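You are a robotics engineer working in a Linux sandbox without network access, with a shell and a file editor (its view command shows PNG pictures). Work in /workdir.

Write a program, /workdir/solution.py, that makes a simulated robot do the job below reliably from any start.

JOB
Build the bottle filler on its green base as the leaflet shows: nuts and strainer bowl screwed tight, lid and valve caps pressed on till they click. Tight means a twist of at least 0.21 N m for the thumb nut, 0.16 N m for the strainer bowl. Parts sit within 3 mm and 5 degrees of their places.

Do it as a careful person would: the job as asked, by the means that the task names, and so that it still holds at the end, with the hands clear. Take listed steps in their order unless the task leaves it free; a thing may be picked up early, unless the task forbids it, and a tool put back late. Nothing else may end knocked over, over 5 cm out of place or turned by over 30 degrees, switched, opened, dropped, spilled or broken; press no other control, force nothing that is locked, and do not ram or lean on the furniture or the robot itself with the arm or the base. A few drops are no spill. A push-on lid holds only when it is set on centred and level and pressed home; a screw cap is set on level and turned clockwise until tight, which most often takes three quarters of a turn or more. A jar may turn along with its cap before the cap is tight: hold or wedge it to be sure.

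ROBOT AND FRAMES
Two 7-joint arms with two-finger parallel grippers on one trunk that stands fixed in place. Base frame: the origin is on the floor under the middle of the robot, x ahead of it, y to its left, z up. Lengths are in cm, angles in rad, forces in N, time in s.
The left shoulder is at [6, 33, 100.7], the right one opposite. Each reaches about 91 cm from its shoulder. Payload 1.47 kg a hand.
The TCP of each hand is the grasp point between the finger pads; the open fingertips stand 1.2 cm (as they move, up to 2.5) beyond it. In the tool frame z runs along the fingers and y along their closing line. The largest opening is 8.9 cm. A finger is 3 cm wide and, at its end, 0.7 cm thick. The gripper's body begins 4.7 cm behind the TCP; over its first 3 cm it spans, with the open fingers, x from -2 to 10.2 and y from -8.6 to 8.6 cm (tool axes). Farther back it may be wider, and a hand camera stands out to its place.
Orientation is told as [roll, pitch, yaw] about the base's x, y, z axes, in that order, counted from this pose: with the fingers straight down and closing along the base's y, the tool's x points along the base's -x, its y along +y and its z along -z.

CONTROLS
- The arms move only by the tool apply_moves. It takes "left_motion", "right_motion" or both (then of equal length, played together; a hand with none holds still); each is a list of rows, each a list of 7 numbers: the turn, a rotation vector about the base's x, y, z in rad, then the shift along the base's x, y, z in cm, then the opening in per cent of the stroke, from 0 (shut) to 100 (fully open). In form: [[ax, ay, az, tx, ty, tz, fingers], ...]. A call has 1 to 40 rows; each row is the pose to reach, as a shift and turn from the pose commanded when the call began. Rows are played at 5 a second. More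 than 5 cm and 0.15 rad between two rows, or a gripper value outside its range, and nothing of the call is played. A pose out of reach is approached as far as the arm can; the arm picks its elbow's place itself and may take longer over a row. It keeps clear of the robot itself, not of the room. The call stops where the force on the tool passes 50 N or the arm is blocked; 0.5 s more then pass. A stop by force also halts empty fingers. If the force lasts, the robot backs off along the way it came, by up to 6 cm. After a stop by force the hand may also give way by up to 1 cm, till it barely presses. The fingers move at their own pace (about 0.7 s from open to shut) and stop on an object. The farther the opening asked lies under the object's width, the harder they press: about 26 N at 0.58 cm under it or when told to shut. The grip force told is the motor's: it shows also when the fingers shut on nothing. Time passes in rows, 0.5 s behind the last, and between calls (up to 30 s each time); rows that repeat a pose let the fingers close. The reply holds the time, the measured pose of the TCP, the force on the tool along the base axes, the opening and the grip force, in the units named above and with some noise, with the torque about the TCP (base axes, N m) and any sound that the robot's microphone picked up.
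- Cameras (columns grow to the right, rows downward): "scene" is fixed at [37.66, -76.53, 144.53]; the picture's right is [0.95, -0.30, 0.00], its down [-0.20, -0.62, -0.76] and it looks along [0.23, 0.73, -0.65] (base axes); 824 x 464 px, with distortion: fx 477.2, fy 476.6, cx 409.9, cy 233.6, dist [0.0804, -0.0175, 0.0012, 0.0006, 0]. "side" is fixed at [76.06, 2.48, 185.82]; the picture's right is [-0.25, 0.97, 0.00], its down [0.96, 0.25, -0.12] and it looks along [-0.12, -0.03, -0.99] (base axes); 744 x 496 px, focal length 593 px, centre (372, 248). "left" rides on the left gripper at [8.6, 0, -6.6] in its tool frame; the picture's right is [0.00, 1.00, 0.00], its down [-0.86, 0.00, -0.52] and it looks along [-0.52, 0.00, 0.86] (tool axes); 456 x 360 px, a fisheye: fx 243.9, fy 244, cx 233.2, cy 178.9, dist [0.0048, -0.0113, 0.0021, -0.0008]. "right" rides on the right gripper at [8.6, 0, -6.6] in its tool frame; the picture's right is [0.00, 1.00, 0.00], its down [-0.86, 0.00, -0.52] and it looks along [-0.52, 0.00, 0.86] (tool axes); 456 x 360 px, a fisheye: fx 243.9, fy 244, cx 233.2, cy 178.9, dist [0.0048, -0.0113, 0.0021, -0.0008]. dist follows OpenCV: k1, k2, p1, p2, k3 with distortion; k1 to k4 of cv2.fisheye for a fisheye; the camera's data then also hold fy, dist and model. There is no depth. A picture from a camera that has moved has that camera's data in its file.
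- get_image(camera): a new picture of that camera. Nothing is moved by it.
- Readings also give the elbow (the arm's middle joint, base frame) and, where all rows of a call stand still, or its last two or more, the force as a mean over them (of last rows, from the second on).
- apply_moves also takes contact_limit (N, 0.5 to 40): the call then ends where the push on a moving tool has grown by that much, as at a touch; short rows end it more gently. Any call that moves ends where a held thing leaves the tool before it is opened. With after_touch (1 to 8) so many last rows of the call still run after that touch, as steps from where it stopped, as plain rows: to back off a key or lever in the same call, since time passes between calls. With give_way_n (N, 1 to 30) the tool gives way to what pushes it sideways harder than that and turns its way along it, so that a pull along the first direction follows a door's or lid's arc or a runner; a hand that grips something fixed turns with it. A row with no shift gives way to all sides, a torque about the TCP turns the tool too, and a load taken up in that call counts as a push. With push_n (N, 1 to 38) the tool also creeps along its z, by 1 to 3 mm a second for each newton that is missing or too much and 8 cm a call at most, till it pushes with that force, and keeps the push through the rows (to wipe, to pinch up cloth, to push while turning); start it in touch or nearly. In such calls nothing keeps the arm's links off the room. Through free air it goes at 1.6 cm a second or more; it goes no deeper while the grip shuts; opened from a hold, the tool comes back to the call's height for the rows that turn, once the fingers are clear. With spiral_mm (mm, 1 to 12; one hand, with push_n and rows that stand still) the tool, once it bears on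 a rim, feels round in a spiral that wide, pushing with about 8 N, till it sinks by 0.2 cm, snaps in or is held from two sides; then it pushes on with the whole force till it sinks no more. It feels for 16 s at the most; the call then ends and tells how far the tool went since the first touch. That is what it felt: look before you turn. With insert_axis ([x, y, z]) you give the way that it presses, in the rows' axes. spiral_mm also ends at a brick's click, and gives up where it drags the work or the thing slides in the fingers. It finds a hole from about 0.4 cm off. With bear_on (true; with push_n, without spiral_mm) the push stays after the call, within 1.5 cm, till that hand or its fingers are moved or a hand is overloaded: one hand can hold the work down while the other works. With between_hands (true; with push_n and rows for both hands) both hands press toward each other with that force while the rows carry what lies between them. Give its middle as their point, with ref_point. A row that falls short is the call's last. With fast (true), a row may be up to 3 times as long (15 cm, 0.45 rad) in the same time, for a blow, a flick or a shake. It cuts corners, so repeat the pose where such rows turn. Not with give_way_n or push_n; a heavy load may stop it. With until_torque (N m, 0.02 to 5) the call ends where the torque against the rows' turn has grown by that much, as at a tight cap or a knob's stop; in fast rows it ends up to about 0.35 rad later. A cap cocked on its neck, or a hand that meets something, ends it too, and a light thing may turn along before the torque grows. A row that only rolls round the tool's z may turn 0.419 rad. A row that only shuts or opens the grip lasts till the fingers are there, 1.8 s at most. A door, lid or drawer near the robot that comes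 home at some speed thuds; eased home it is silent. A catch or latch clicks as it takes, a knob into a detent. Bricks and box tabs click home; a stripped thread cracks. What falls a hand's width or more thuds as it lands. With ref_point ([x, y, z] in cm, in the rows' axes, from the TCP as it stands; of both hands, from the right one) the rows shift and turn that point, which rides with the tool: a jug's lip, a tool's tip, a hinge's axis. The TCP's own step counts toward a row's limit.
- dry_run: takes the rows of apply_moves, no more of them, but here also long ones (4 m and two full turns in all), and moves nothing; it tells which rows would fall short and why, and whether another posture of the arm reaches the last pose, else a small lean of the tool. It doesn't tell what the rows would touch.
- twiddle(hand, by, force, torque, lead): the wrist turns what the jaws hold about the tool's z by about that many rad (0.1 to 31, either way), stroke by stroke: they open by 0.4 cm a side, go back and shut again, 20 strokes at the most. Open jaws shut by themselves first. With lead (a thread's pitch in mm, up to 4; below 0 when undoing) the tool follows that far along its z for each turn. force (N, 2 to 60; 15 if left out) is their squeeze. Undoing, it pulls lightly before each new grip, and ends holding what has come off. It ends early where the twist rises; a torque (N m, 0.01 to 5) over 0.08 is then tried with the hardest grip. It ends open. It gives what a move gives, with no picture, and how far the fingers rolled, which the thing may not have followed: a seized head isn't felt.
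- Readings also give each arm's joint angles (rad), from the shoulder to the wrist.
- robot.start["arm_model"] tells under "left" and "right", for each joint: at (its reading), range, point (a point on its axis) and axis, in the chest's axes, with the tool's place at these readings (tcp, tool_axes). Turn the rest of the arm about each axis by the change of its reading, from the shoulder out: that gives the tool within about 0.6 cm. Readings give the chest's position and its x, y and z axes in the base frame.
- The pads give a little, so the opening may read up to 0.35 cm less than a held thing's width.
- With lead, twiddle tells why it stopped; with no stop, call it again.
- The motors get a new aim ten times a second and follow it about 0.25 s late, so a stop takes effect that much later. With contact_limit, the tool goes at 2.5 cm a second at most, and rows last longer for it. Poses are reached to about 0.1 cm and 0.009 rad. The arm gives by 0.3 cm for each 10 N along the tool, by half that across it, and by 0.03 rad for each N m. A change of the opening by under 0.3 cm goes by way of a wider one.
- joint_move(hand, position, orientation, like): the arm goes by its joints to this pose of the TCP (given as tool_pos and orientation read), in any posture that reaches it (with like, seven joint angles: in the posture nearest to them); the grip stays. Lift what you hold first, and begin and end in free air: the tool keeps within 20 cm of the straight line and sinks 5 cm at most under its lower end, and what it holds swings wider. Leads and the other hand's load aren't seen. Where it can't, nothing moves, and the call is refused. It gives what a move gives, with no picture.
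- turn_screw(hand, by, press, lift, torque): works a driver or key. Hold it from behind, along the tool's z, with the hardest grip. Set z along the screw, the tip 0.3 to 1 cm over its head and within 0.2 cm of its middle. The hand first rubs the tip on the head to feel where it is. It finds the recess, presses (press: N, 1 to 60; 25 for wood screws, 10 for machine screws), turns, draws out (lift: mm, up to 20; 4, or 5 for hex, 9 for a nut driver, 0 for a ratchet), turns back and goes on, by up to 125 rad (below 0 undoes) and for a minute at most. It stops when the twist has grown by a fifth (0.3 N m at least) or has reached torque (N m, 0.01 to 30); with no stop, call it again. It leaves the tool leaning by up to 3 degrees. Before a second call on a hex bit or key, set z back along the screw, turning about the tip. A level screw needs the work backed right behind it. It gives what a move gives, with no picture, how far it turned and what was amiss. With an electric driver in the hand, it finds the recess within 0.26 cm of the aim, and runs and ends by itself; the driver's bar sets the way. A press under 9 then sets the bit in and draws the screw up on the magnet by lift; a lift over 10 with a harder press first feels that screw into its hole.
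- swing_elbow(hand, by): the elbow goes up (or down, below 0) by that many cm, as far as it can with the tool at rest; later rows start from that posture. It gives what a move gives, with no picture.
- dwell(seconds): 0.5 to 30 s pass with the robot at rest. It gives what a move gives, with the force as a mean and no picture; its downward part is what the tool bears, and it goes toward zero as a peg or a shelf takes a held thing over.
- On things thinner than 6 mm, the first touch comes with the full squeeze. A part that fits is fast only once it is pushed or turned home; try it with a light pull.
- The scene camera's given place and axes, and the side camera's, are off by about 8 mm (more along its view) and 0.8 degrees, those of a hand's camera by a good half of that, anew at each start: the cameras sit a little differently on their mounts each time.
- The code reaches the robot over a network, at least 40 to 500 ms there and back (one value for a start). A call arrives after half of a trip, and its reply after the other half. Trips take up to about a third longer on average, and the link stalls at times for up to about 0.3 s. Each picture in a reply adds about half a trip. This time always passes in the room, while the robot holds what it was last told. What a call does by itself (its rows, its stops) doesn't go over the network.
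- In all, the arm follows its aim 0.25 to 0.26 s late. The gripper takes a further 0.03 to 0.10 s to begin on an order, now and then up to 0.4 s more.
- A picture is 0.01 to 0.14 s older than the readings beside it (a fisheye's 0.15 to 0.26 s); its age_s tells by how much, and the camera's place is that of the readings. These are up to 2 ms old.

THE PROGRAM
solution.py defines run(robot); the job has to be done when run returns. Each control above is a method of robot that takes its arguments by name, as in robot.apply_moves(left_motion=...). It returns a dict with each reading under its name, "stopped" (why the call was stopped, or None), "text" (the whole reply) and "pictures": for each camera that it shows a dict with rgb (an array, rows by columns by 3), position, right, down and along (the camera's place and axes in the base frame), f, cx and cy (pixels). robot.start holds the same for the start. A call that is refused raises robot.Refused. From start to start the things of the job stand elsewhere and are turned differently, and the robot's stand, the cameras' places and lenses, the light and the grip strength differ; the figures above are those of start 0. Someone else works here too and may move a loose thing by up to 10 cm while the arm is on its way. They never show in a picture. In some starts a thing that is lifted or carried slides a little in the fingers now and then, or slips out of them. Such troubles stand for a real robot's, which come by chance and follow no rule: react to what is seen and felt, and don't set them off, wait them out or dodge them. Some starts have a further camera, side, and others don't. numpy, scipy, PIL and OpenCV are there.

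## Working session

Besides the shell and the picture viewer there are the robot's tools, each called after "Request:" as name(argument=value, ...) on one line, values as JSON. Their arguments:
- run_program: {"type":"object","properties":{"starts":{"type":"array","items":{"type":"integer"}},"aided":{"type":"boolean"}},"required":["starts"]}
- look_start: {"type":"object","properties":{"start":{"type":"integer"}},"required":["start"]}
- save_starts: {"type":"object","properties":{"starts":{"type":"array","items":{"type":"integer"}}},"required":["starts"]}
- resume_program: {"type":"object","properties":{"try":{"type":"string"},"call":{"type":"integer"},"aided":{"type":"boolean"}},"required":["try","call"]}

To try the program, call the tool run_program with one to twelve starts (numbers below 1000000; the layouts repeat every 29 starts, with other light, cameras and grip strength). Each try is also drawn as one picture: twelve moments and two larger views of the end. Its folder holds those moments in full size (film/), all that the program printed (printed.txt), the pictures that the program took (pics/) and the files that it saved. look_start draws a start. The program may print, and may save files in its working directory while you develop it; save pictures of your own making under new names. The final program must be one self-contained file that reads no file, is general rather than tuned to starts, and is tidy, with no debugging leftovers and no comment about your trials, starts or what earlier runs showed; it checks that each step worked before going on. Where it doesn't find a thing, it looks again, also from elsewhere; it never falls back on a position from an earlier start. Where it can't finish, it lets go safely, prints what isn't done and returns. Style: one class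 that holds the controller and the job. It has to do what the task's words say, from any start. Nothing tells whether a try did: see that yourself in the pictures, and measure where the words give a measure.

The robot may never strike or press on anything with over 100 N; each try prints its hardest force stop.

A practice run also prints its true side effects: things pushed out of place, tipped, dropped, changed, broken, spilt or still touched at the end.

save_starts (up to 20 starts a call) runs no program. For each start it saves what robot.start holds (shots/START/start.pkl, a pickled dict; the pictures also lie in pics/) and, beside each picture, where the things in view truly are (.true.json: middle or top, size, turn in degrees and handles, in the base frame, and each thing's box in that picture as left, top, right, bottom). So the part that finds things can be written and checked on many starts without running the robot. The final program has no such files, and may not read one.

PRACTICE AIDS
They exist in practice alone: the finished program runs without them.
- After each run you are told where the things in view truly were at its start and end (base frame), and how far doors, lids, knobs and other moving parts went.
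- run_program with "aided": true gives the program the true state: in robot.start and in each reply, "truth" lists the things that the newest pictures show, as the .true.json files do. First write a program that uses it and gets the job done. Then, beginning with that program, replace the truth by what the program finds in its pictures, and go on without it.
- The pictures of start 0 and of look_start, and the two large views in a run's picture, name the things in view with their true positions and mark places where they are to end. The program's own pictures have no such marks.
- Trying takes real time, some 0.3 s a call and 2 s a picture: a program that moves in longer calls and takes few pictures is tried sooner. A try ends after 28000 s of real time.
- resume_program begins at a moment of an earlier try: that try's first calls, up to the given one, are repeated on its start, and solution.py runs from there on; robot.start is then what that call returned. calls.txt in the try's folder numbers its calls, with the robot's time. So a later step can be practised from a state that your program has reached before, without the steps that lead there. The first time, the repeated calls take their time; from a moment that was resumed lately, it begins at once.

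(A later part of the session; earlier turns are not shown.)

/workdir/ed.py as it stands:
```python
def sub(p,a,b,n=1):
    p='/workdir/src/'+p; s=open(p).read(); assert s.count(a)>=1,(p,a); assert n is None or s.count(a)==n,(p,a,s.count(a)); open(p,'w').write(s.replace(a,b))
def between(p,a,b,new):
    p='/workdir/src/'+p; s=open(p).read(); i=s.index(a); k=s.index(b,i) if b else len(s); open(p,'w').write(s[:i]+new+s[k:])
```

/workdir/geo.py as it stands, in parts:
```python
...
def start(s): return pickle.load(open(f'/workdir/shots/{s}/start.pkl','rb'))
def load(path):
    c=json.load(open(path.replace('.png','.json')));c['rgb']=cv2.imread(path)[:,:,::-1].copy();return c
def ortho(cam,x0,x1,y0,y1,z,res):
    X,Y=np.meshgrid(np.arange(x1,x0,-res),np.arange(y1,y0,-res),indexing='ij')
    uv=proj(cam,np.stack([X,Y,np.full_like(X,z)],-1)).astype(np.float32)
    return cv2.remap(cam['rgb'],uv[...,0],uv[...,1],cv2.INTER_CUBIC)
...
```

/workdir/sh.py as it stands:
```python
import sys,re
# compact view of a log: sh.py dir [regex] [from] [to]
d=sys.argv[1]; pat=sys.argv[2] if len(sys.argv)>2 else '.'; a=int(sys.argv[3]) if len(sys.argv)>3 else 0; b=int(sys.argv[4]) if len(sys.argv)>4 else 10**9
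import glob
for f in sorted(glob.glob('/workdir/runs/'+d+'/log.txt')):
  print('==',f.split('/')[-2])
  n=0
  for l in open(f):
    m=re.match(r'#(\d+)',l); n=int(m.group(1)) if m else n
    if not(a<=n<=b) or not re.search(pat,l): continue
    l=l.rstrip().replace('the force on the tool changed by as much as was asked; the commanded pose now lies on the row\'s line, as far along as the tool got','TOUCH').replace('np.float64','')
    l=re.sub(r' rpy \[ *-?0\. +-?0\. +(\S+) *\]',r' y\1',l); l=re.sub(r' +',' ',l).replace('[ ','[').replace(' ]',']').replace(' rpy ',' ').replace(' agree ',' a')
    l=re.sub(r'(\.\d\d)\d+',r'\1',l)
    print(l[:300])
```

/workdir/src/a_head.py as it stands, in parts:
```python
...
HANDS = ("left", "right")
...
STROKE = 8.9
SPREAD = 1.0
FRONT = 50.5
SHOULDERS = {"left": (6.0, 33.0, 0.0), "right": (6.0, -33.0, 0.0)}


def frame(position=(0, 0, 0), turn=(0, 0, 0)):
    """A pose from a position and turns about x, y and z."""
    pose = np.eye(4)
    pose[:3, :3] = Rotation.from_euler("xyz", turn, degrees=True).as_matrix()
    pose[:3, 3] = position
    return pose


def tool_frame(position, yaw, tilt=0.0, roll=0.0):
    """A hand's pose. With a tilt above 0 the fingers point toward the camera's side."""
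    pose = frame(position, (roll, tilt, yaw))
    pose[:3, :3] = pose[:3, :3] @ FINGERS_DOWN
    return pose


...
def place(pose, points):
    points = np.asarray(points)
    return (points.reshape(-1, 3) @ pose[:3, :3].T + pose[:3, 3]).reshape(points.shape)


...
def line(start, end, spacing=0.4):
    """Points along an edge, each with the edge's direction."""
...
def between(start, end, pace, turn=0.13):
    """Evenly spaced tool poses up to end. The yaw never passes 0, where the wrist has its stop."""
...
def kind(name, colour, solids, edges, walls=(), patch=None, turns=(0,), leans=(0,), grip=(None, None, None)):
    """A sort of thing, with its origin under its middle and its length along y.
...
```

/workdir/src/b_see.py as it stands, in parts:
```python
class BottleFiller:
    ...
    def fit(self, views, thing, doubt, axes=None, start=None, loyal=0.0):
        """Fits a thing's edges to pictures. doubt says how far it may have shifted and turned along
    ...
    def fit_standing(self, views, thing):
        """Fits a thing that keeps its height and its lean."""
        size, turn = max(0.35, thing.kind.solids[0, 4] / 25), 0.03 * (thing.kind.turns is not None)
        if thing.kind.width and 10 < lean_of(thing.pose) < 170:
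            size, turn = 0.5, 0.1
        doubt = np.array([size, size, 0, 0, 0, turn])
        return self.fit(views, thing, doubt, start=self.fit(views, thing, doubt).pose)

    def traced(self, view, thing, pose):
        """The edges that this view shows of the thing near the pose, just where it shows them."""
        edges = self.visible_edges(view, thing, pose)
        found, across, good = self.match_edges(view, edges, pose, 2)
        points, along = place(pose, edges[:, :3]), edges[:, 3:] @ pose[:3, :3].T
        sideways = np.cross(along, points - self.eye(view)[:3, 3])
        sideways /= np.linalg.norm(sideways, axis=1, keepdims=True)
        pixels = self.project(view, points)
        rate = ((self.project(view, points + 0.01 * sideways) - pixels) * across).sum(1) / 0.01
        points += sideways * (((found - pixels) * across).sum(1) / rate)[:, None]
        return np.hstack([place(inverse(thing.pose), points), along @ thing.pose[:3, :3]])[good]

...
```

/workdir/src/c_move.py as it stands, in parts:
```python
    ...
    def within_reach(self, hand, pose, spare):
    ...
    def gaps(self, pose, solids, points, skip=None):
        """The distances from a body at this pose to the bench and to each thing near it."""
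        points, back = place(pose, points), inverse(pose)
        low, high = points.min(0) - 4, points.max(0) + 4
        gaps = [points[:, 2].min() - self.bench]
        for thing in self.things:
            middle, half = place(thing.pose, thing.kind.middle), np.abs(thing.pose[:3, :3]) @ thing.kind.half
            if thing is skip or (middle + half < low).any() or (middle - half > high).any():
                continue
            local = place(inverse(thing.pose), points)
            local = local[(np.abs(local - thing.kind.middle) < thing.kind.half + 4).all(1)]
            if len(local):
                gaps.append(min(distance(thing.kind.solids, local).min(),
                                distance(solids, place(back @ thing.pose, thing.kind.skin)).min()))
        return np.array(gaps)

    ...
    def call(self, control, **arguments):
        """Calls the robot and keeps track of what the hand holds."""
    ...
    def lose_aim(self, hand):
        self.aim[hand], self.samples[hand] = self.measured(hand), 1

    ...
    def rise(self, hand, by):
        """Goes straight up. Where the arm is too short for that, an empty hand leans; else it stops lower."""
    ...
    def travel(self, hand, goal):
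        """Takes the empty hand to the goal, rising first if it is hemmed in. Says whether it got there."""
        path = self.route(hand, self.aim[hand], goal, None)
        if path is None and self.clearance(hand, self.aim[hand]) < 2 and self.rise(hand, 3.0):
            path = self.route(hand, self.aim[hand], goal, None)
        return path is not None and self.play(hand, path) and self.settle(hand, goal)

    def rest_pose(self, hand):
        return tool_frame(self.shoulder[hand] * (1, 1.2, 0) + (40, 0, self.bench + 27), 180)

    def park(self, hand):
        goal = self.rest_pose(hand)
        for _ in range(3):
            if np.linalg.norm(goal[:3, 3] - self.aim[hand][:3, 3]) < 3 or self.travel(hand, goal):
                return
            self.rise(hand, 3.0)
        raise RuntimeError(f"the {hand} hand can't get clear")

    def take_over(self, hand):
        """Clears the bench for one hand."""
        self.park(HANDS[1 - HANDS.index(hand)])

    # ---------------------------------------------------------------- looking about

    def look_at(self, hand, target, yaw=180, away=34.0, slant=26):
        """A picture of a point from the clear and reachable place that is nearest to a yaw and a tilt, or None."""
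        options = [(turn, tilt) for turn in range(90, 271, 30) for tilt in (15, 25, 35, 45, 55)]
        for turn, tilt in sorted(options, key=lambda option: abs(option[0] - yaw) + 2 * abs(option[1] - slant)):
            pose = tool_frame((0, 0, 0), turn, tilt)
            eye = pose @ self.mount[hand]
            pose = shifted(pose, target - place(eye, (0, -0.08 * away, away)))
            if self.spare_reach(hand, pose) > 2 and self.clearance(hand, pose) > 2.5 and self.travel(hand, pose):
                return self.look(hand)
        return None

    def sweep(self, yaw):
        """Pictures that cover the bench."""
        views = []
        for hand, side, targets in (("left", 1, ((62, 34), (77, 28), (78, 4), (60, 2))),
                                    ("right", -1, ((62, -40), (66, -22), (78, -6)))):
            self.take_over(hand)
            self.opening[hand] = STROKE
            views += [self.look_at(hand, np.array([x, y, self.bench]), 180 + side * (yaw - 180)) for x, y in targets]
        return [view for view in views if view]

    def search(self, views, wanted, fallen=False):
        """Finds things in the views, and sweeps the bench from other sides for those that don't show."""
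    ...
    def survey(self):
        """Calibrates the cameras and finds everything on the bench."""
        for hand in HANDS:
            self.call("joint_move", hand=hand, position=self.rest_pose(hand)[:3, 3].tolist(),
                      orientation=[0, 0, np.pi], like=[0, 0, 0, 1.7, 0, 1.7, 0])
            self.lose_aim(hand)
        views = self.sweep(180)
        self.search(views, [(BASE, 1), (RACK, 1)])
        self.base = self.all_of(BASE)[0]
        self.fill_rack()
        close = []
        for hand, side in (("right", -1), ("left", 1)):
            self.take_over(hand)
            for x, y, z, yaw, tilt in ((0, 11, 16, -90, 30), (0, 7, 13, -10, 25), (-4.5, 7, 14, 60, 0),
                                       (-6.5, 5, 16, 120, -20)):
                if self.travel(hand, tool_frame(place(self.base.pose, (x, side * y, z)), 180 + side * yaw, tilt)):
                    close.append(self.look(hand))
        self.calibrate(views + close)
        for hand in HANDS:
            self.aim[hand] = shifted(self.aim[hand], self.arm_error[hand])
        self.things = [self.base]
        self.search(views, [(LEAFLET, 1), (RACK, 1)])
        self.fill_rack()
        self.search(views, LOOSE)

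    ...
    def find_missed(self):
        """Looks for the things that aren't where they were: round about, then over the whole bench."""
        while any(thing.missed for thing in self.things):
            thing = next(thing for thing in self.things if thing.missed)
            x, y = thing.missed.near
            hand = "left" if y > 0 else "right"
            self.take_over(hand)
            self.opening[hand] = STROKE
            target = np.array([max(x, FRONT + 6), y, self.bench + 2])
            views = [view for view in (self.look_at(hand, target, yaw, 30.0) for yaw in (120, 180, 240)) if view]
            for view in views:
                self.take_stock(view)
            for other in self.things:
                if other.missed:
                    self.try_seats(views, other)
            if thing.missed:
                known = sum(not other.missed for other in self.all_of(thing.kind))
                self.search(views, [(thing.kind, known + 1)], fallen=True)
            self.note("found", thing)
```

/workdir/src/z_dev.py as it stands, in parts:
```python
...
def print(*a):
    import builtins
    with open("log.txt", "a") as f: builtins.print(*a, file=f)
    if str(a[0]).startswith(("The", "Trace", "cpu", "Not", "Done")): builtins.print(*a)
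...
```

```bash
cd /workdir; cat > arms.py <<'E'
"""arms.py RUNGLOB [every]: joint angles along a run"""
import sys,glob,pickle,numpy as np
np.set_printoptions(suppress=True,precision=2,linewidth=200)
def stream(f):
    out={}
    with open(f,'rb') as f:
        while True:
            try: n,t=pickle.load(f); out[n]=t
            except EOFError: return out
if __name__=='__main__':
  for d in sorted(glob.glob('/workdir/runs/'+sys.argv[1])):
    A=stream(d+'/arms.pkl'); print(d); last={}
    for n,r in A.items():
        for h in('left','right'):
            p=np.array(r[h+'_tool_pos'])
            if h not in last or np.linalg.norm(p-last[h])>float(sys.argv[2]):
                last[h]=p; print(n,h[0],p.round(0),np.degrees(r[h+'_orientation']).round(0),np.array(r[h+'_joint angles']),np.array(r[h+'_elbow']).round(0))
E
python3 arms.py '02[01]*' 3 | head -60; python3 sh.py '019_start25' '.' 244 300 | cut -c1-200 | head -40
```

```text
/workdir/runs/020_start25
307 l [62.  2. 98.] [   0.   30. -167.] [ 1.64  0.86 -1.37  1.72  0.67  0.83  0.42] [ 10.  10. 119.]
307 r [ 46. -39. 101.] [ -0.  -0. 180.] [ 0.73 -0.34 -0.79  2.15 -0.25  1.25  0.06] [  4. -40. 129.]
308 l [60.  6. 98.] [   0.   27. -168.] [ 1.72  0.79 -1.44  1.85  0.68  0.82  0.31] [  8.  11. 121.]
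309 l [59.  9. 98.] [   0.   24. -169.] [ 1.77  0.7  -1.51  1.94  0.65  0.84  0.24] [  7.  13. 123.]
310 l [57. 13. 99.] [   0.   21. -171.] [ 1.84  0.62 -1.61  2.01  0.6   0.87  0.16] [  7.  15. 125.]
311 l [56. 17. 99.] [   1.   18. -172.] [ 1.9   0.57 -1.72  2.08  0.59  0.91  0.07] [  6.  17. 126.]
312 l [54. 21. 99.] [   0.   15. -173.] [ 1.96  0.53 -1.85  2.13  0.56  0.96 -0.02] [  5.  19. 127.]
313 l [ 52.  25. 100.] [   0.   12. -175.] [ 2.    0.52 -1.97  2.17  0.54  1.03 -0.13] [  5.  19. 127.]
314 l [ 51.  28. 100.] [   0.    9. -176.] [ 2.    0.51 -2.06  2.18  0.51  1.1  -0.22] [  5.  20. 128.]
/workdir/runs/021_start25
307 l [64. -2. 97.] [   0.   31. -169.] [ 1.54  0.92 -1.3   1.57  0.69  0.85  0.43] [ 12.   9. 117.]
307 r [ 46. -39. 101.] [ -0.  -0. 180.] [ 0.73 -0.34 -0.79  2.15 -0.25  1.25  0.06] [  4. -40. 129.]
311 l [ 46.  40. 101.] [  0.  -0. 180.] [ 1.89  0.44 -2.23  2.15  0.36  1.29 -0.49] [  7.  22. 128.]
313 l [66.  0. 98.] [  -0.   25. -180.] [ 2.99 -0.71 -2.13  1.46 -1.01  1.07  1.07] [ 28.  32. 121.]
== 019_start25
#244 503s placed column [69.52 14.56 75.05] y-0. {T[-0.02 0.04 -0.05] y-90 t0} [[69.49 14.57 75.05] y0. a0.92 n 113] [[69.38 14.57 74.93] [-0. 0.6 0.1] a0.89 n 113] [69.48 14.54 75.05] y-0.
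#244 503s plan right column [72.99 -22.41 74.65] y0.1 {T[0.01 -0.09 -0.05] y0 t0} [72.91 -22.41 87.86] ytr [180.1 5. 0.] [69.38 -12.46 88.26] ytr [180. 5. 0.] 5.13
#247 510s confirm column [72.99 -22.41 74.65] y0.1 {T[0.01 -0.09 -0.05] y0 t0} [[72.91 -22.48 74.65] y0.5 a0.86 n 110] 1.00
#247 510s pick right column [72.91 -22.48 74.65] y0.5 {T[0.09 -0.02 -0.05] y0 t0}
#252 520s gripped 2.52 27.40 column [72.91 -22.48 74.65] [-0.2 0. 0.6] {T[0.09 -0.05 -0.05] y0 t0} [[73.65 -22.52 74.57] [-0.2 -3.4 0.7] a0.96 n 68]
#254 522s held column [72.78 -22.52 79.43] [-0.2 0. 0.6] {T[0.12 -0.01 -0.03] y0 t0} 2.52 [-0. -0.09 0. -0.03 -0. 0.] 0.93
#257 527s held column [71.17 -17.43 80.72] [-0. -0.1 0.3] {T[0.14 -0.07 -0.02] y0 t0} 2.52 [-0. -0.09 0. -0.04 -0. 0.01] 0.96
#260 532s held column [69.58 -12.59 79.06] [0. 0.1 0.3] {T[0.11 -0.01 -0.06] y0 t0} 2.52 [0. -0.45 -0. -0.1 0. -0.01] 0.90
#262 > stopped in row 7 (right hand): TOUCH
#262 537s down column [69.54 -12.34 77.97] [-0.3 0.2 -0.2] {T[0.14 -0.3 1.03] y0 t0} [-0.28 0.17 -0.2 0.07 0.12 2.92] [-0.1, -0.4, -0.1]
#263 537s held column [69.54 -12.34 77.97] [-0.3 0.2 -0.2] {T[0.14 0. -0.07] y0 t0} 2.45 [0. -0.4 -0. -0.1 -0. -0.01] 0.94
#264 > the right tool went since the first touch: [-0.02, -0.01, -2.86] | stopped in row 2 (right hand): it sank and bears again, or is held from two sides; the commanded pose is now the measured one
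#264 542s felt column [69.48 -12.46 75.06] [-0.5 0.2 0.] {T[0.2 0.08 2.84] y0 t0} [-0.51 0.17 0.08 0.01 0.01 0.01] [0.4, 0.2, -0.2]
#265 542s held column [69.48 -12.46 75.06] [-0.5 0.2 0.] {T[0.1 -0.02 -0.06] y0 t1} 2.45 [0. -0.31 0. -0.08 -0.01 0.] 0.88
#270 550s placed column [69.46 -12.48 75.05] y-0. {T[0.04 -0.02 -0.05] y0 t0} [[69.38 -12.52 75.05] y0.1 a0.83 n 109] [[69.29 -12.48 74.83] [0.2 -0.1 0.] a0.84 n 109] [69.47 -12.46 75.05] y-0.
#270 550s plan left manifold [57.07 -1.38 74.05] y14.1 {T[0.23 -3.02 -0.05] y14 t0} [56.99 -1.06 77.19] ytr [104.1 20. 0.] [69.45 1.36 91.19] ytr [89.8 20. -0.] 9.46
#275 562s confirm manifold [57.07 -1.38 74.05] y14.1 {T[0.23 -3.02 -0.05] y14 t0} [[56.44 -0.92 74.05] y14.1 a0.46 n 210] 1.00
#275 562s pick left manifold [56.44 -0.92 74.05] y14.1 {T[0.86 -3.48 -0.05] y14 t0}
#280 570s gripped 3.58 25.60 manifold [56.46 -0.91 74.05] [-0. 0.2 14.] {T[0.84 -3.49 -0.05] y14 t0} [[56.46 -0.93 74.08] [0.3 0.2 14.] a0.39 n 128]
#282 573s held manifold [56.4 -0.81 75.46] [0.2 0.2 14.1] {T[0.89 -3.48 -0.06] y14 t0} 3.58 [0. -0.12 -0. 0. 0. -0.] 0.91
#285 579s held manifold [61.55 -0.19 93.32] [0.1 0.2 8.3] {T[0.54 -3.61 0.08] y8 t0} 3.58 [-0. 0.04 0. 0. 0. 0.02] 0.89
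#288 586s held manifold [69.49 0.89 92.88] [-0.2 -0.1 -0.3] {T[0.01 -3.6 -0.08] y0 t0} 3.58 [-0. -0.05 0. -0. 0. 0.02] 0.94
#291 595s down manifold [69.46 0.94 87.47] [-0.4 0.2 -0.5] {T[0.03 -3.65 5.33] y0 t0} [-0.4 0.22 -0.3 0.01 -0.09 -0.58] [0.3, 0.5, -0.1]
#292 595s held manifold [69.46 0.94 87.47] [-0.4 0.2 -0.5] {T[-0.07 -3.25 1.03] y0 t20} 3.58 [-0. 19.24 0. 0.41 0.01 0.24] 0.78
#294 > heard: thud
#296 601s placed manifold [69.45 0.75 88.05] y-0.2 [[69.42 0.75 88.05] y-0.1 a0.44 n 210] [[69.42 0.76 88.04] [0.5 -0.1 -0.2] a0.47 n 210] [69.45 1.03 88.05] y-0.2
```

View /workdir/start0/pics/000_scene.png

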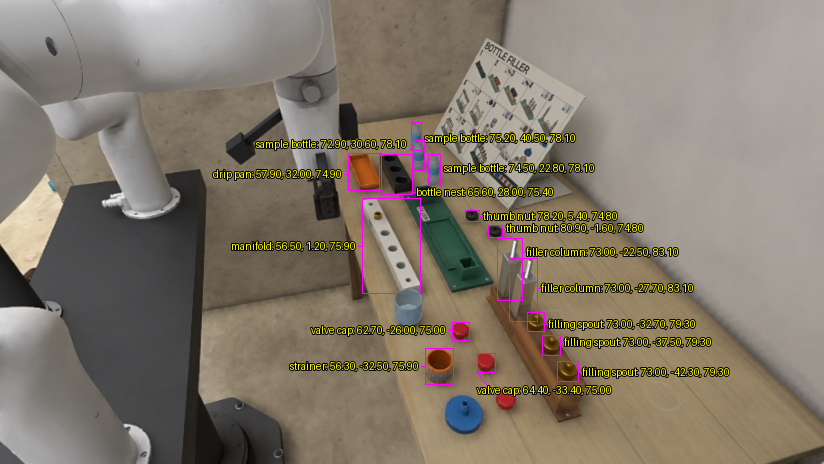

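```bash
cd /workdir; cat > stat.py <<'E'
import re,glob,sys,collections,numpy as np
S=collections.defaultdict(list)
for a in sys.argv[1:]:
  for f in sorted(glob.glob('/workdir/runs/'+a+'/log.txt')):
    for l in open(f):
        m=re.match(r'#(\d+) \d+s (confirm|gripped|placed|held|inspected) (?:[\d.]+ [\d.]+ )?([a-z ]+) \[',l)
        if not m: continue
        g=float(l.split()[-1]) if m.group(2)=='held' else float(re.search(r'agree ([\d.]+)',l).group(1))
        S[m.group(2),m.group(3)].append((g,f.split('/')[-2][:3]+'s'+f.split('/')[-2][9:]+'#'+m.group(1)))
for k in sorted(S):
    v=sorted(S[k]); print(k[0],k[1],len(v),'med %.2f'%v[len(v)//2][0],' '.join('%.2f(%s)'%x if i<2 else '%.2f'%x[0] for i,x in enumerate(v[:5])))
E
mv stat.py agree.py; python3 agree.py '01[6-9]*'
```

```text
confirm bottle 39 med 0.87 0.75(016s11#97) 0.77(019s25#149) 0.78 0.79 0.79
confirm bottle nest 15 med 0.91 0.78(017s18#78) 0.86(019s23#78) 0.86 0.90 0.91
confirm column 26 med 0.82 0.73(017s18#247) 0.75(017s16#265) 0.75 0.75 0.78
confirm drip pan 13 med 0.85 0.81(016s14#55) 0.82(016s11#55) 0.83 0.83 0.83
confirm lid 6 med 0.78 0.77(017s17#453) 0.78(017s18#462) 0.78 0.78 0.82
confirm manifold 13 med 0.77 0.36(019s25#307) 0.46(019s25#275) 0.69 0.73 0.75
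confirm spout 18 med 0.89 0.78(019s23#518) 0.80(017s18#512) 0.82 0.83 0.85
confirm strainer 6 med 0.86 0.81(019s24#419) 0.86(017s17#429) 0.86 0.86 0.87
confirm strainer bowl 13 med 0.67 0.12(019s25#307) 0.18(019s25#307) 0.60 0.62 0.64
confirm thumb nut 44 med 0.78 0.03(017s18#300) 0.18(017s18#309) 0.72 0.73 0.74
confirm valve cap 18 med 0.81 0.71(019s21#540) 0.75(017s16#590) 0.75 0.77 0.78
gripped bottle 12 med 0.85 0.76(019s25#108) 0.77(019s25#154) 0.79 0.81 0.82
gripped bottle nest 4 med 0.87 0.84(019s23#83) 0.85(019s25#84) 0.87 0.88
gripped column 8 med 0.85 0.77(019s21#248) 0.80(019s24#250) 0.83 0.85 0.85
gripped drip pan 4 med 0.79 0.71(019s25#60) 0.72(019s23#60) 0.79 0.80
gripped lid 3 med 0.68 0.66(019s23#449) 0.68(019s21#424) 0.77
gripped manifold 4 med 0.70 0.39(019s25#280) 0.68(019s23#273) 0.70 0.75
gripped spout 9 med 0.89 0.82(019s21#450) 0.82(019s21#474) 0.82 0.82 0.89
gripped strainer 3 med 0.90 0.88(019s23#425) 0.90(019s21#401) 0.91
gripped strainer bowl 5 med 0.81 0.75(019s23#367) 0.79(019s23#392) 0.81 0.83 0.86
gripped thumb nut 14 med 0.82 0.69(019s23#200) 0.72(019s21#200) 0.75 0.76 0.77
gripped valve cap 9 med 0.85 0.70(019s21#568) 0.77(019s21#545) 0.78 0.84 0.85
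held bottle 120 med 0.91 0.63(019s23#163) 0.65(016s15#125) 0.66 0.67 0.67
held bottle nest 41 med 0.94 0.71(019s25#93) 0.72(019s25#90) 0.72 0.76 0.85
held column 87 med 0.89 0.77(017s16#283) 0.77(019s21#233) 0.77 0.77 0.78
held drip pan 40 med 0.91 0.83(016s15#67) 0.86(017s17#68) 0.87 0.88 0.88
held lid 27 med 0.86 0.69(019s23#455) 0.74(019s23#458) 0.74 0.75 0.75
held manifold 42 med 0.93 0.20(016s15#245) 0.22(016s15#242) 0.52 0.78 0.88
held spout 72 med 0.89 0.60(019s23#504) 0.63(019s23#507) 0.79 0.80 0.80
held strainer 25 med 0.90 0.83(017s18#452) 0.85(017s18#449) 0.85 0.86 0.86
held strainer bowl 47 med 0.93 0.80(019s21#373) 0.85(019s21#376) 0.85 0.88 0.88
held thumb nut 141 med 0.90 0.70(017s16#367) 0.74(017s16#226) 0.74 0.76 0.76
held valve cap 81 med 0.88 0.69(019s23#604) 0.73(019s23#601) 0.75 0.76 0.77
inspected bottle 9 med 0.83 0.76(019s23#618) 0.78(019s23#618) 0.79 0.82 0.83
inspected bottle nest 3 med 0.63 0.60(019s24#618) 0.63(019s23#618) 0.73
inspected column 6 med 0.86 0.81(019s23#618) 0.84(019s21#594) 0.86 0.86 0.90
inspected drip pan 3 med 0.83 0.73(019s23#618) 0.83(019s21#594) 0.88
inspected lid 3 med 0.88 0.88(019s21#594) 0.88(019s23#618) 0.90
inspected manifold 3 med 0.88 0.84(019s23#618) 0.88(019s24#618) 0.90
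inspected spout 9 med 0.87 0.79(019s23#618) 0.83(019s23#618) 0.83 0.84 0.87
inspected strainer 3 med 0.00 0.00(019s21#594) 0.00(019s23#618) 0.00
inspected strainer bowl 3 med 0.78 0.77(019s21#594) 0.78(019s23#618) 0.85
inspected thumb nut 6 med 0.87 0.83(019s21#594) 0.84(019s23#618) 0.86 0.87 0.88
inspected valve cap 9 med 0.87 0.81(019s21#594) 0.84(019s24#618) 0.85 0.87 0.87
placed bottle 39 med 0.81 0.65(017s18#146) 0.68(017s18#169) 0.69 0.71 0.72
placed bottle nest 13 med 0.90 0.80(019s25#100) 0.82(016s10#92) 0.83 0.84 0.88
placed column 25 med 0.81 0.75(016s1#227) 0.75(016s15#209) 0.75 0.77 0.77
placed drip pan 13 med 0.97 0.94(016s15#71) 0.94(017s17#75) 0.94 0.95 0.95
placed lid 6 med 0.78 0.69(017s16#490) 0.71(017s18#485) 0.74 0.78 0.78
placed manifold 11 med 0.77 0.44(019s25#296) 0.73(016s1#250) 0.74 0.76 0.76
placed spout 18 med 0.87 0.68(019s23#515) 0.76(017s16#514) 0.80 0.80 0.82
placed strainer 6 med 0.74 0.00(017s16#462) 0.00(017s17#450) 0.00 0.74 0.83
placed strainer bowl 11 med 0.69 0.61(017s18#434) 0.63(019s23#382) 0.67 0.68 0.69
placed thumb nut 38 med 0.78 0.63(017s17#367) 0.65(017s16#346) 0.65 0.66 0.67
placed valve cap 18 med 0.78 0.72(017s16#612) 0.73(019s23#585) 0.75 0.76 0.76
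```

```bash
cd /workdir; cat geo.py | head -60; ls shots | wc -l; ls shots/0/pics; python3 - <<'E'
import glob,cv2,numpy as np
fs=[f for f in sorted(glob.glob('/workdir/shots/*/pics/000_scene.png'),key=lambda f:int(f.split('/')[3]))][:12]
ims=[cv2.resize(cv2.imread(f),None,fx=.5,fy=.5,interpolation=cv2.INTER_AREA) for f in fs]
cv2.imwrite('/workdir/v/a.png',np.vstack([np.hstack(ims[i:i+3]) for i in range(0,12,3)]))
E
```

```text
import numpy as np, cv2, pickle, json
def rays(cam, uv):
    uv=np.asarray(uv,float).reshape(-1,1,2)
    K=np.array([[cam['f'],0,cam['cx']],[0,cam.get('fy',cam['f']),cam['cy']],[0,0,1]])
    if cam.get('model')=='fisheye':
        n=cv2.fisheye.undistortPoints(uv,K,np.array(cam['dist'],float))
    else:
        n=cv2.undistortPoints(uv,K,np.array(cam.get('dist',[0,0,0,0,0]),float))
    n=n.reshape(-1,2)
    d=n[:,:1]*np.array(cam['right'])+n[:,1:]*np.array(cam['down'])+np.array(cam['along'])
    return d/np.linalg.norm(d,axis=1,keepdims=True)
def proj(cam,P):
    P=np.asarray(P,float); sh=P.shape[:-1]
    Q=(P.reshape(-1,3)-np.array(cam['position']))@np.array([cam['right'],cam['down'],cam['along']]).T
    if cam.get('model')=='fisheye':
        r=np.hypot(Q[:,0],Q[:,1])+1e-9; th=np.arctan2(r,Q[:,2]); k=cam['dist']
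        td=th*(1+k[0]*th**2+k[1]*th**4+k[2]*th**6+k[3]*th**8)
        x,y=Q[:,0]/r*td,Q[:,1]/r*td
    else:
        k=cam.get('dist',[0,0,0,0,0]); a,b=Q[:,0]/Q[:,2],Q[:,1]/Q[:,2]; r2=a*a+b*b
        g=1+k[0]*r2+k[1]*r2**2+k[4]*r2**3
        x=a*g+2*k[2]*a*b+k[3]*(r2+2*a*a); y=b*g+k[2]*(r2+2*b*b)+2*k[3]*a*b
    return np.stack([cam['f']*x+cam['cx'],cam.get('fy',cam['f'])*y+cam['cy']],-1).reshape(*sh,2)
def tri(obs):
    A=np.zeros((3,3));b=np.zeros(3)
    for cam,uv in obs:
        d=rays(cam,uv)[0];M=np.eye(3)-np.outer(d,d);A+=M;b+=M@np.array(cam['position'])
    return np.linalg.solve(A,b)
def onz(cam,uv,z):
    d=rays(cam,uv);p=np.array(cam['position']);return p+d*((z-p[2])/d[:,2:])
def start(s): return pickle.load(open(f'/workdir/shots/{s}/start.pkl','rb'))
def load(path):
    c=json.load(open(path.replace('.png','.json')));c['rgb']=cv2.imread(path)[:,:,::-1].copy();return c
def ortho(cam,x0,x1,y0,y1,z,res):
    X,Y=np.meshgrid(np.arange(x1,x0,-res),np.arange(y1,y0,-res),indexing='ij')
    uv=proj(cam,np.stack([X,Y,np.full_like(X,z)],-1)).astype(np.float32)
    return cv2.remap(cam['rgb'],uv[...,0],uv[...,1],cv2.INTER_CUBIC)
def grid(cam,x0,x1,y0,y1,z,res=0.025,gain=1.5):
    im=np.clip(ortho(cam,x0,x1,y0,y1,z,res)[:,:,::-1]*float(gain),0,255).astype(np.uint8).copy()
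    for x in range(int(np.ceil(x0)),int(x1)+1):
        r=int((x1-x)/res); cv2.line(im,(0,r),(8,r),(0,255,255),1); cv2.putText(im,str(x),(10,r+4),0,0.35,(0,255,255),1)
        for y in range(int(np.ceil(y0)),int(y1)+1):
            c=int((y1-y)/res); cv2.circle(im,(c,r),1,(0,255,255),-1)
    for y in range(int(np.ceil(y0)),int(y1)+1):
        c=int((y1-y)/res); cv2.putText(im,str(y),(c-8,12),0,0.35,(0,255,255),1)
    return im
29
000_left.json
000_left.png
000_left.true.json
000_right.json
000_right.png
000_right.true.json
000_scene.json
000_scene.png
000_scene.true.json
000_side.json
000_side.png
000_side.true.json
```

View /workdir/v/a.png

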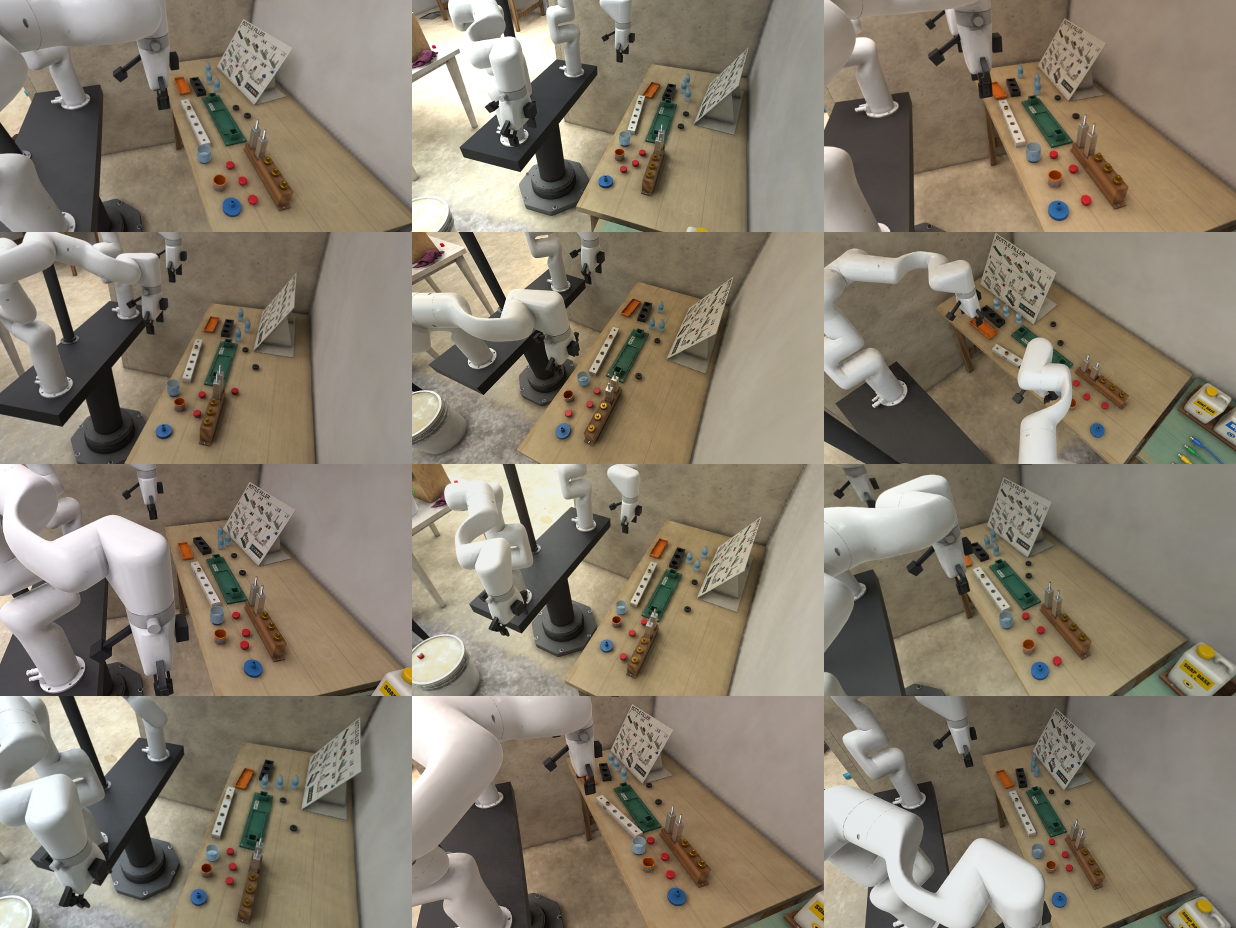

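```bash
cd /workdir; python3 - <<'E'
import geo,cv2,numpy as np
out=[]
for s,z in ((1,74),(7,74),(1,0),(7,0)):
    c=geo.start(s)['pictures']['scene']
    x0,x1,y0,y1=(20,120,20,120)
    im=geo.ortho(c,x0,x1,y0,y1,z,0.2)[:,:,::-1].copy()
    for y in range(y0,y1,10):
        u=int((y1-y)/.2); cv2.line(im,(u,0),(u,500),(0,255,255),1) if y%20==0 else None; cv2.putText(im,str(y),(u-10,12),0,.4,(0,0,255),1)
    for x in range(x0,x1,10):
        cv2.putText(im,str(x),(2,int((x1-x)/.2)),0,.4,(0,0,255),1)
    out.append(im)
cv2.imwrite('v/a.png',np.vstack([np.hstack(out[:2]),np.hstack(out[2:])]))
E
```

```text
(no output)
```

View /workdir/v/a.png

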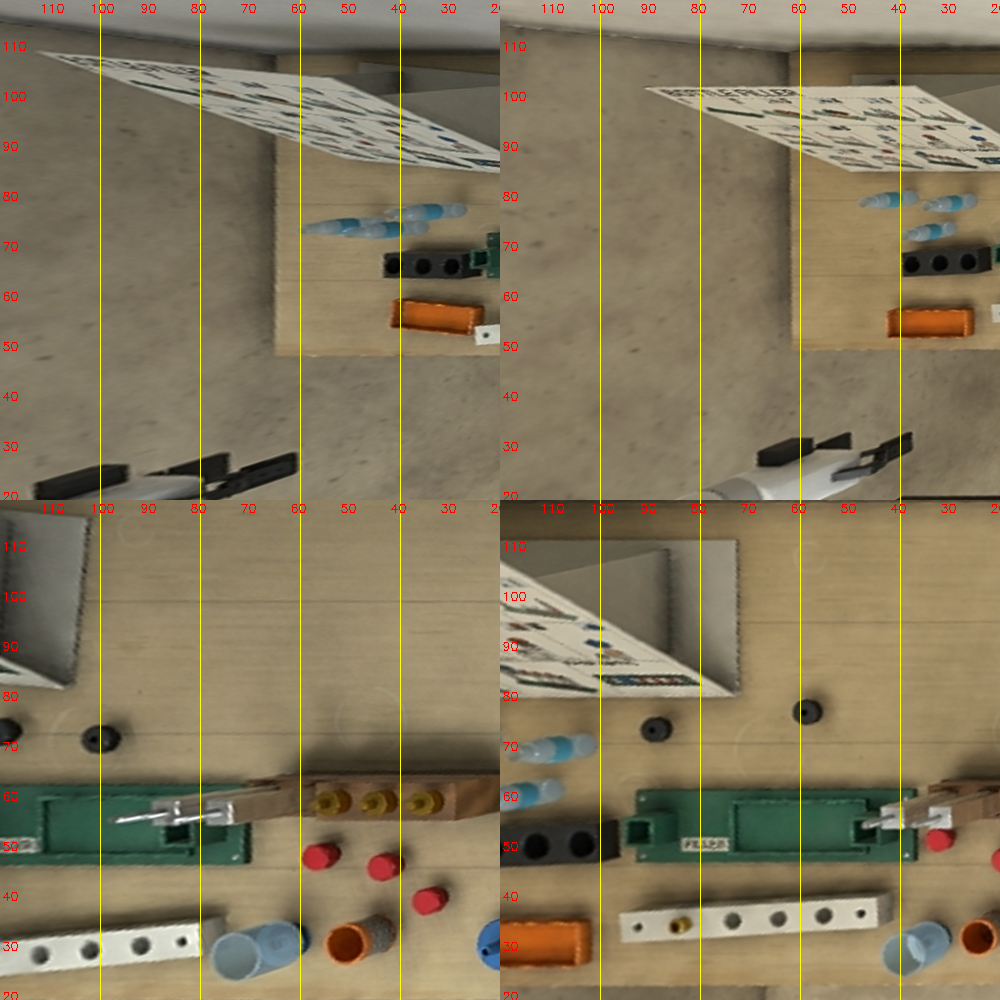

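```bash
cd /workdir; cp -r src /tmp/src_v5; python3 - <<'E'
from ed import *
sub('a_head.py','FRONT = 50.5\n','FRONT = 50.5\nWALL = 60.0\n')
sub('c_move.py','''        """The distances from a body at this pose to the bench and to each thing near it."""''','''        """The distances from a body at this pose to the bench and its wall, and to each thing near it."""''')
sub('c_move.py','''        gaps = [points[:, 2].min() - self.bench]''','''        gaps = [min(points[:, 2].min() - self.bench, WALL - points[:, 1].max())]''')
between('c_move.py','    def rest_pose(','    # ---------------------------------------------------------------- looking about','''    def rest_pose(self, hand):
        return tool_frame(self.shoulder[hand] * (1, 1.25, 0) + (47, 0, self.bench + 31), 180)

    def elbow_turn(self, hand):
        """How far the elbow has wandered from its place on top of the arm, in rad."""
        return abs(self.reading[hand + "_joint angles"][2])

    def straighten(self, hand):
        """Goes to the rest pose by the joints, which brings the elbow back on top."""
        self.call("joint_move", hand=hand, position=self.rest_pose(hand)[:3, 3].tolist(),
                  orientation=[0, 0, np.pi], like=[0, 0.2, 0, 1.7, 0, 1.7, 0])
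        self.lose_aim(hand)

    def park(self, hand):
        goal = self.rest_pose(hand)
        there = np.linalg.norm(goal[:3, 3] - self.aim[hand][:3, 3]) < 3 or self.travel(hand, goal)
        if not there:
            self.rise(hand, 3.0)
            self.travel(hand, self.within_reach(hand, tool_frame([*self.aim[hand][:2, 3], goal[2, 3]], 180), 6.0))
            if self.aim[hand][2, 3] < goal[2, 3] - 1:
                raise RuntimeError(f"the {hand} hand can't get clear")
        if not there or self.elbow_turn(hand) > 0.25:
            self.straighten(hand)

    def take_over(self, hand, opening):
        """Clears the bench for one hand, and makes that hand ready."""
        self.park(HANDS[1 - HANDS.index(hand)])
        if self.elbow_turn(hand) > 0.7:
            self.park(hand)
        self.opening[hand] = round(opening, 2)

''')
sub('c_move.py','''        options = [(turn, tilt) for turn''','''        self.take_over(hand, STROKE)
        options = [(turn, tilt) for turn''')
sub('c_move.py','''            self.take_over(hand)
            self.opening[hand] = STROKE
            views += [self.look_at''','''            views += [self.look_at''')
sub('c_move.py','''            self.call("joint_move", hand=hand, position=self.rest_pose(hand)[:3, 3].tolist(),
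                      orientation=[0, 0, np.pi], like=[0, 0, 0, 1.7, 0, 1.7, 0])
            self.lose_aim(hand)
        views = self.sweep(180)''','''            self.straighten(hand)
        views = self.sweep(180)''')
sub('c_move.py','''            self.take_over(hand)
            for x, y, z, yaw, tilt in''','''            self.take_over(hand, STROKE)
            for x, y, z, yaw, tilt in''')
sub('c_move.py','''            self.take_over(hand)
            self.opening[hand] = STROKE
            target =''','''            target =''')
sub('d_job.py','''        self.take_over(hand)
        self.opening[hand] = round(sort.width + SPREAD, 2)
''','''        self.take_over(hand, sort.width + SPREAD)
''')
sub('d_job.py','''        views = []
        for hand, y in (("left", 6), ("right", -6)):
            self.take_over(hand)
            self.opening[hand] = STROKE
            views.append(self.look_at(hand, place(self.base.pose, (0, y, 12)), 180, 28.0, 55))
''','''        views = [self.look_at(hand, place(self.base.pose, (0, y, 12)), 180, 28.0, 55) for hand, y in zip(HANDS, (6, -6))]
''')
# confirm along the length
sub('b_see.py','''    def traced(self''','''    def fit_shifted(self, views, thing):
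        """Fits a standing thing. A long one shows nearly the same edges when it is shifted along itself."""
        best, length = self.fit_standing(views, thing), thing.kind.solids[0, 4]
        for shift in np.arange(-10, 11, 1.25) if length > 5 and not thing.sunk else ():
            other = self.fit(views, thing, np.array([0.4, 0.4, 0, 0, 0, 0.02]), start=best.pose @ frame((0, shift, 0)))
            if other.agree > best.agree + 0.04 and other.count > 0.7 * best.count:
                best = other
        return best

    def traced(self''')
E
grep -n "take_over" src/*.py
```

```text
src/c_move.py:193:    def take_over(self, hand, opening):
src/c_move.py:204:        self.take_over(hand, STROKE)
src/c_move.py:246:            self.take_over(hand, STROKE)
src/d_job.py:116:        self.take_over(hand, sort.width + SPREAD)
```

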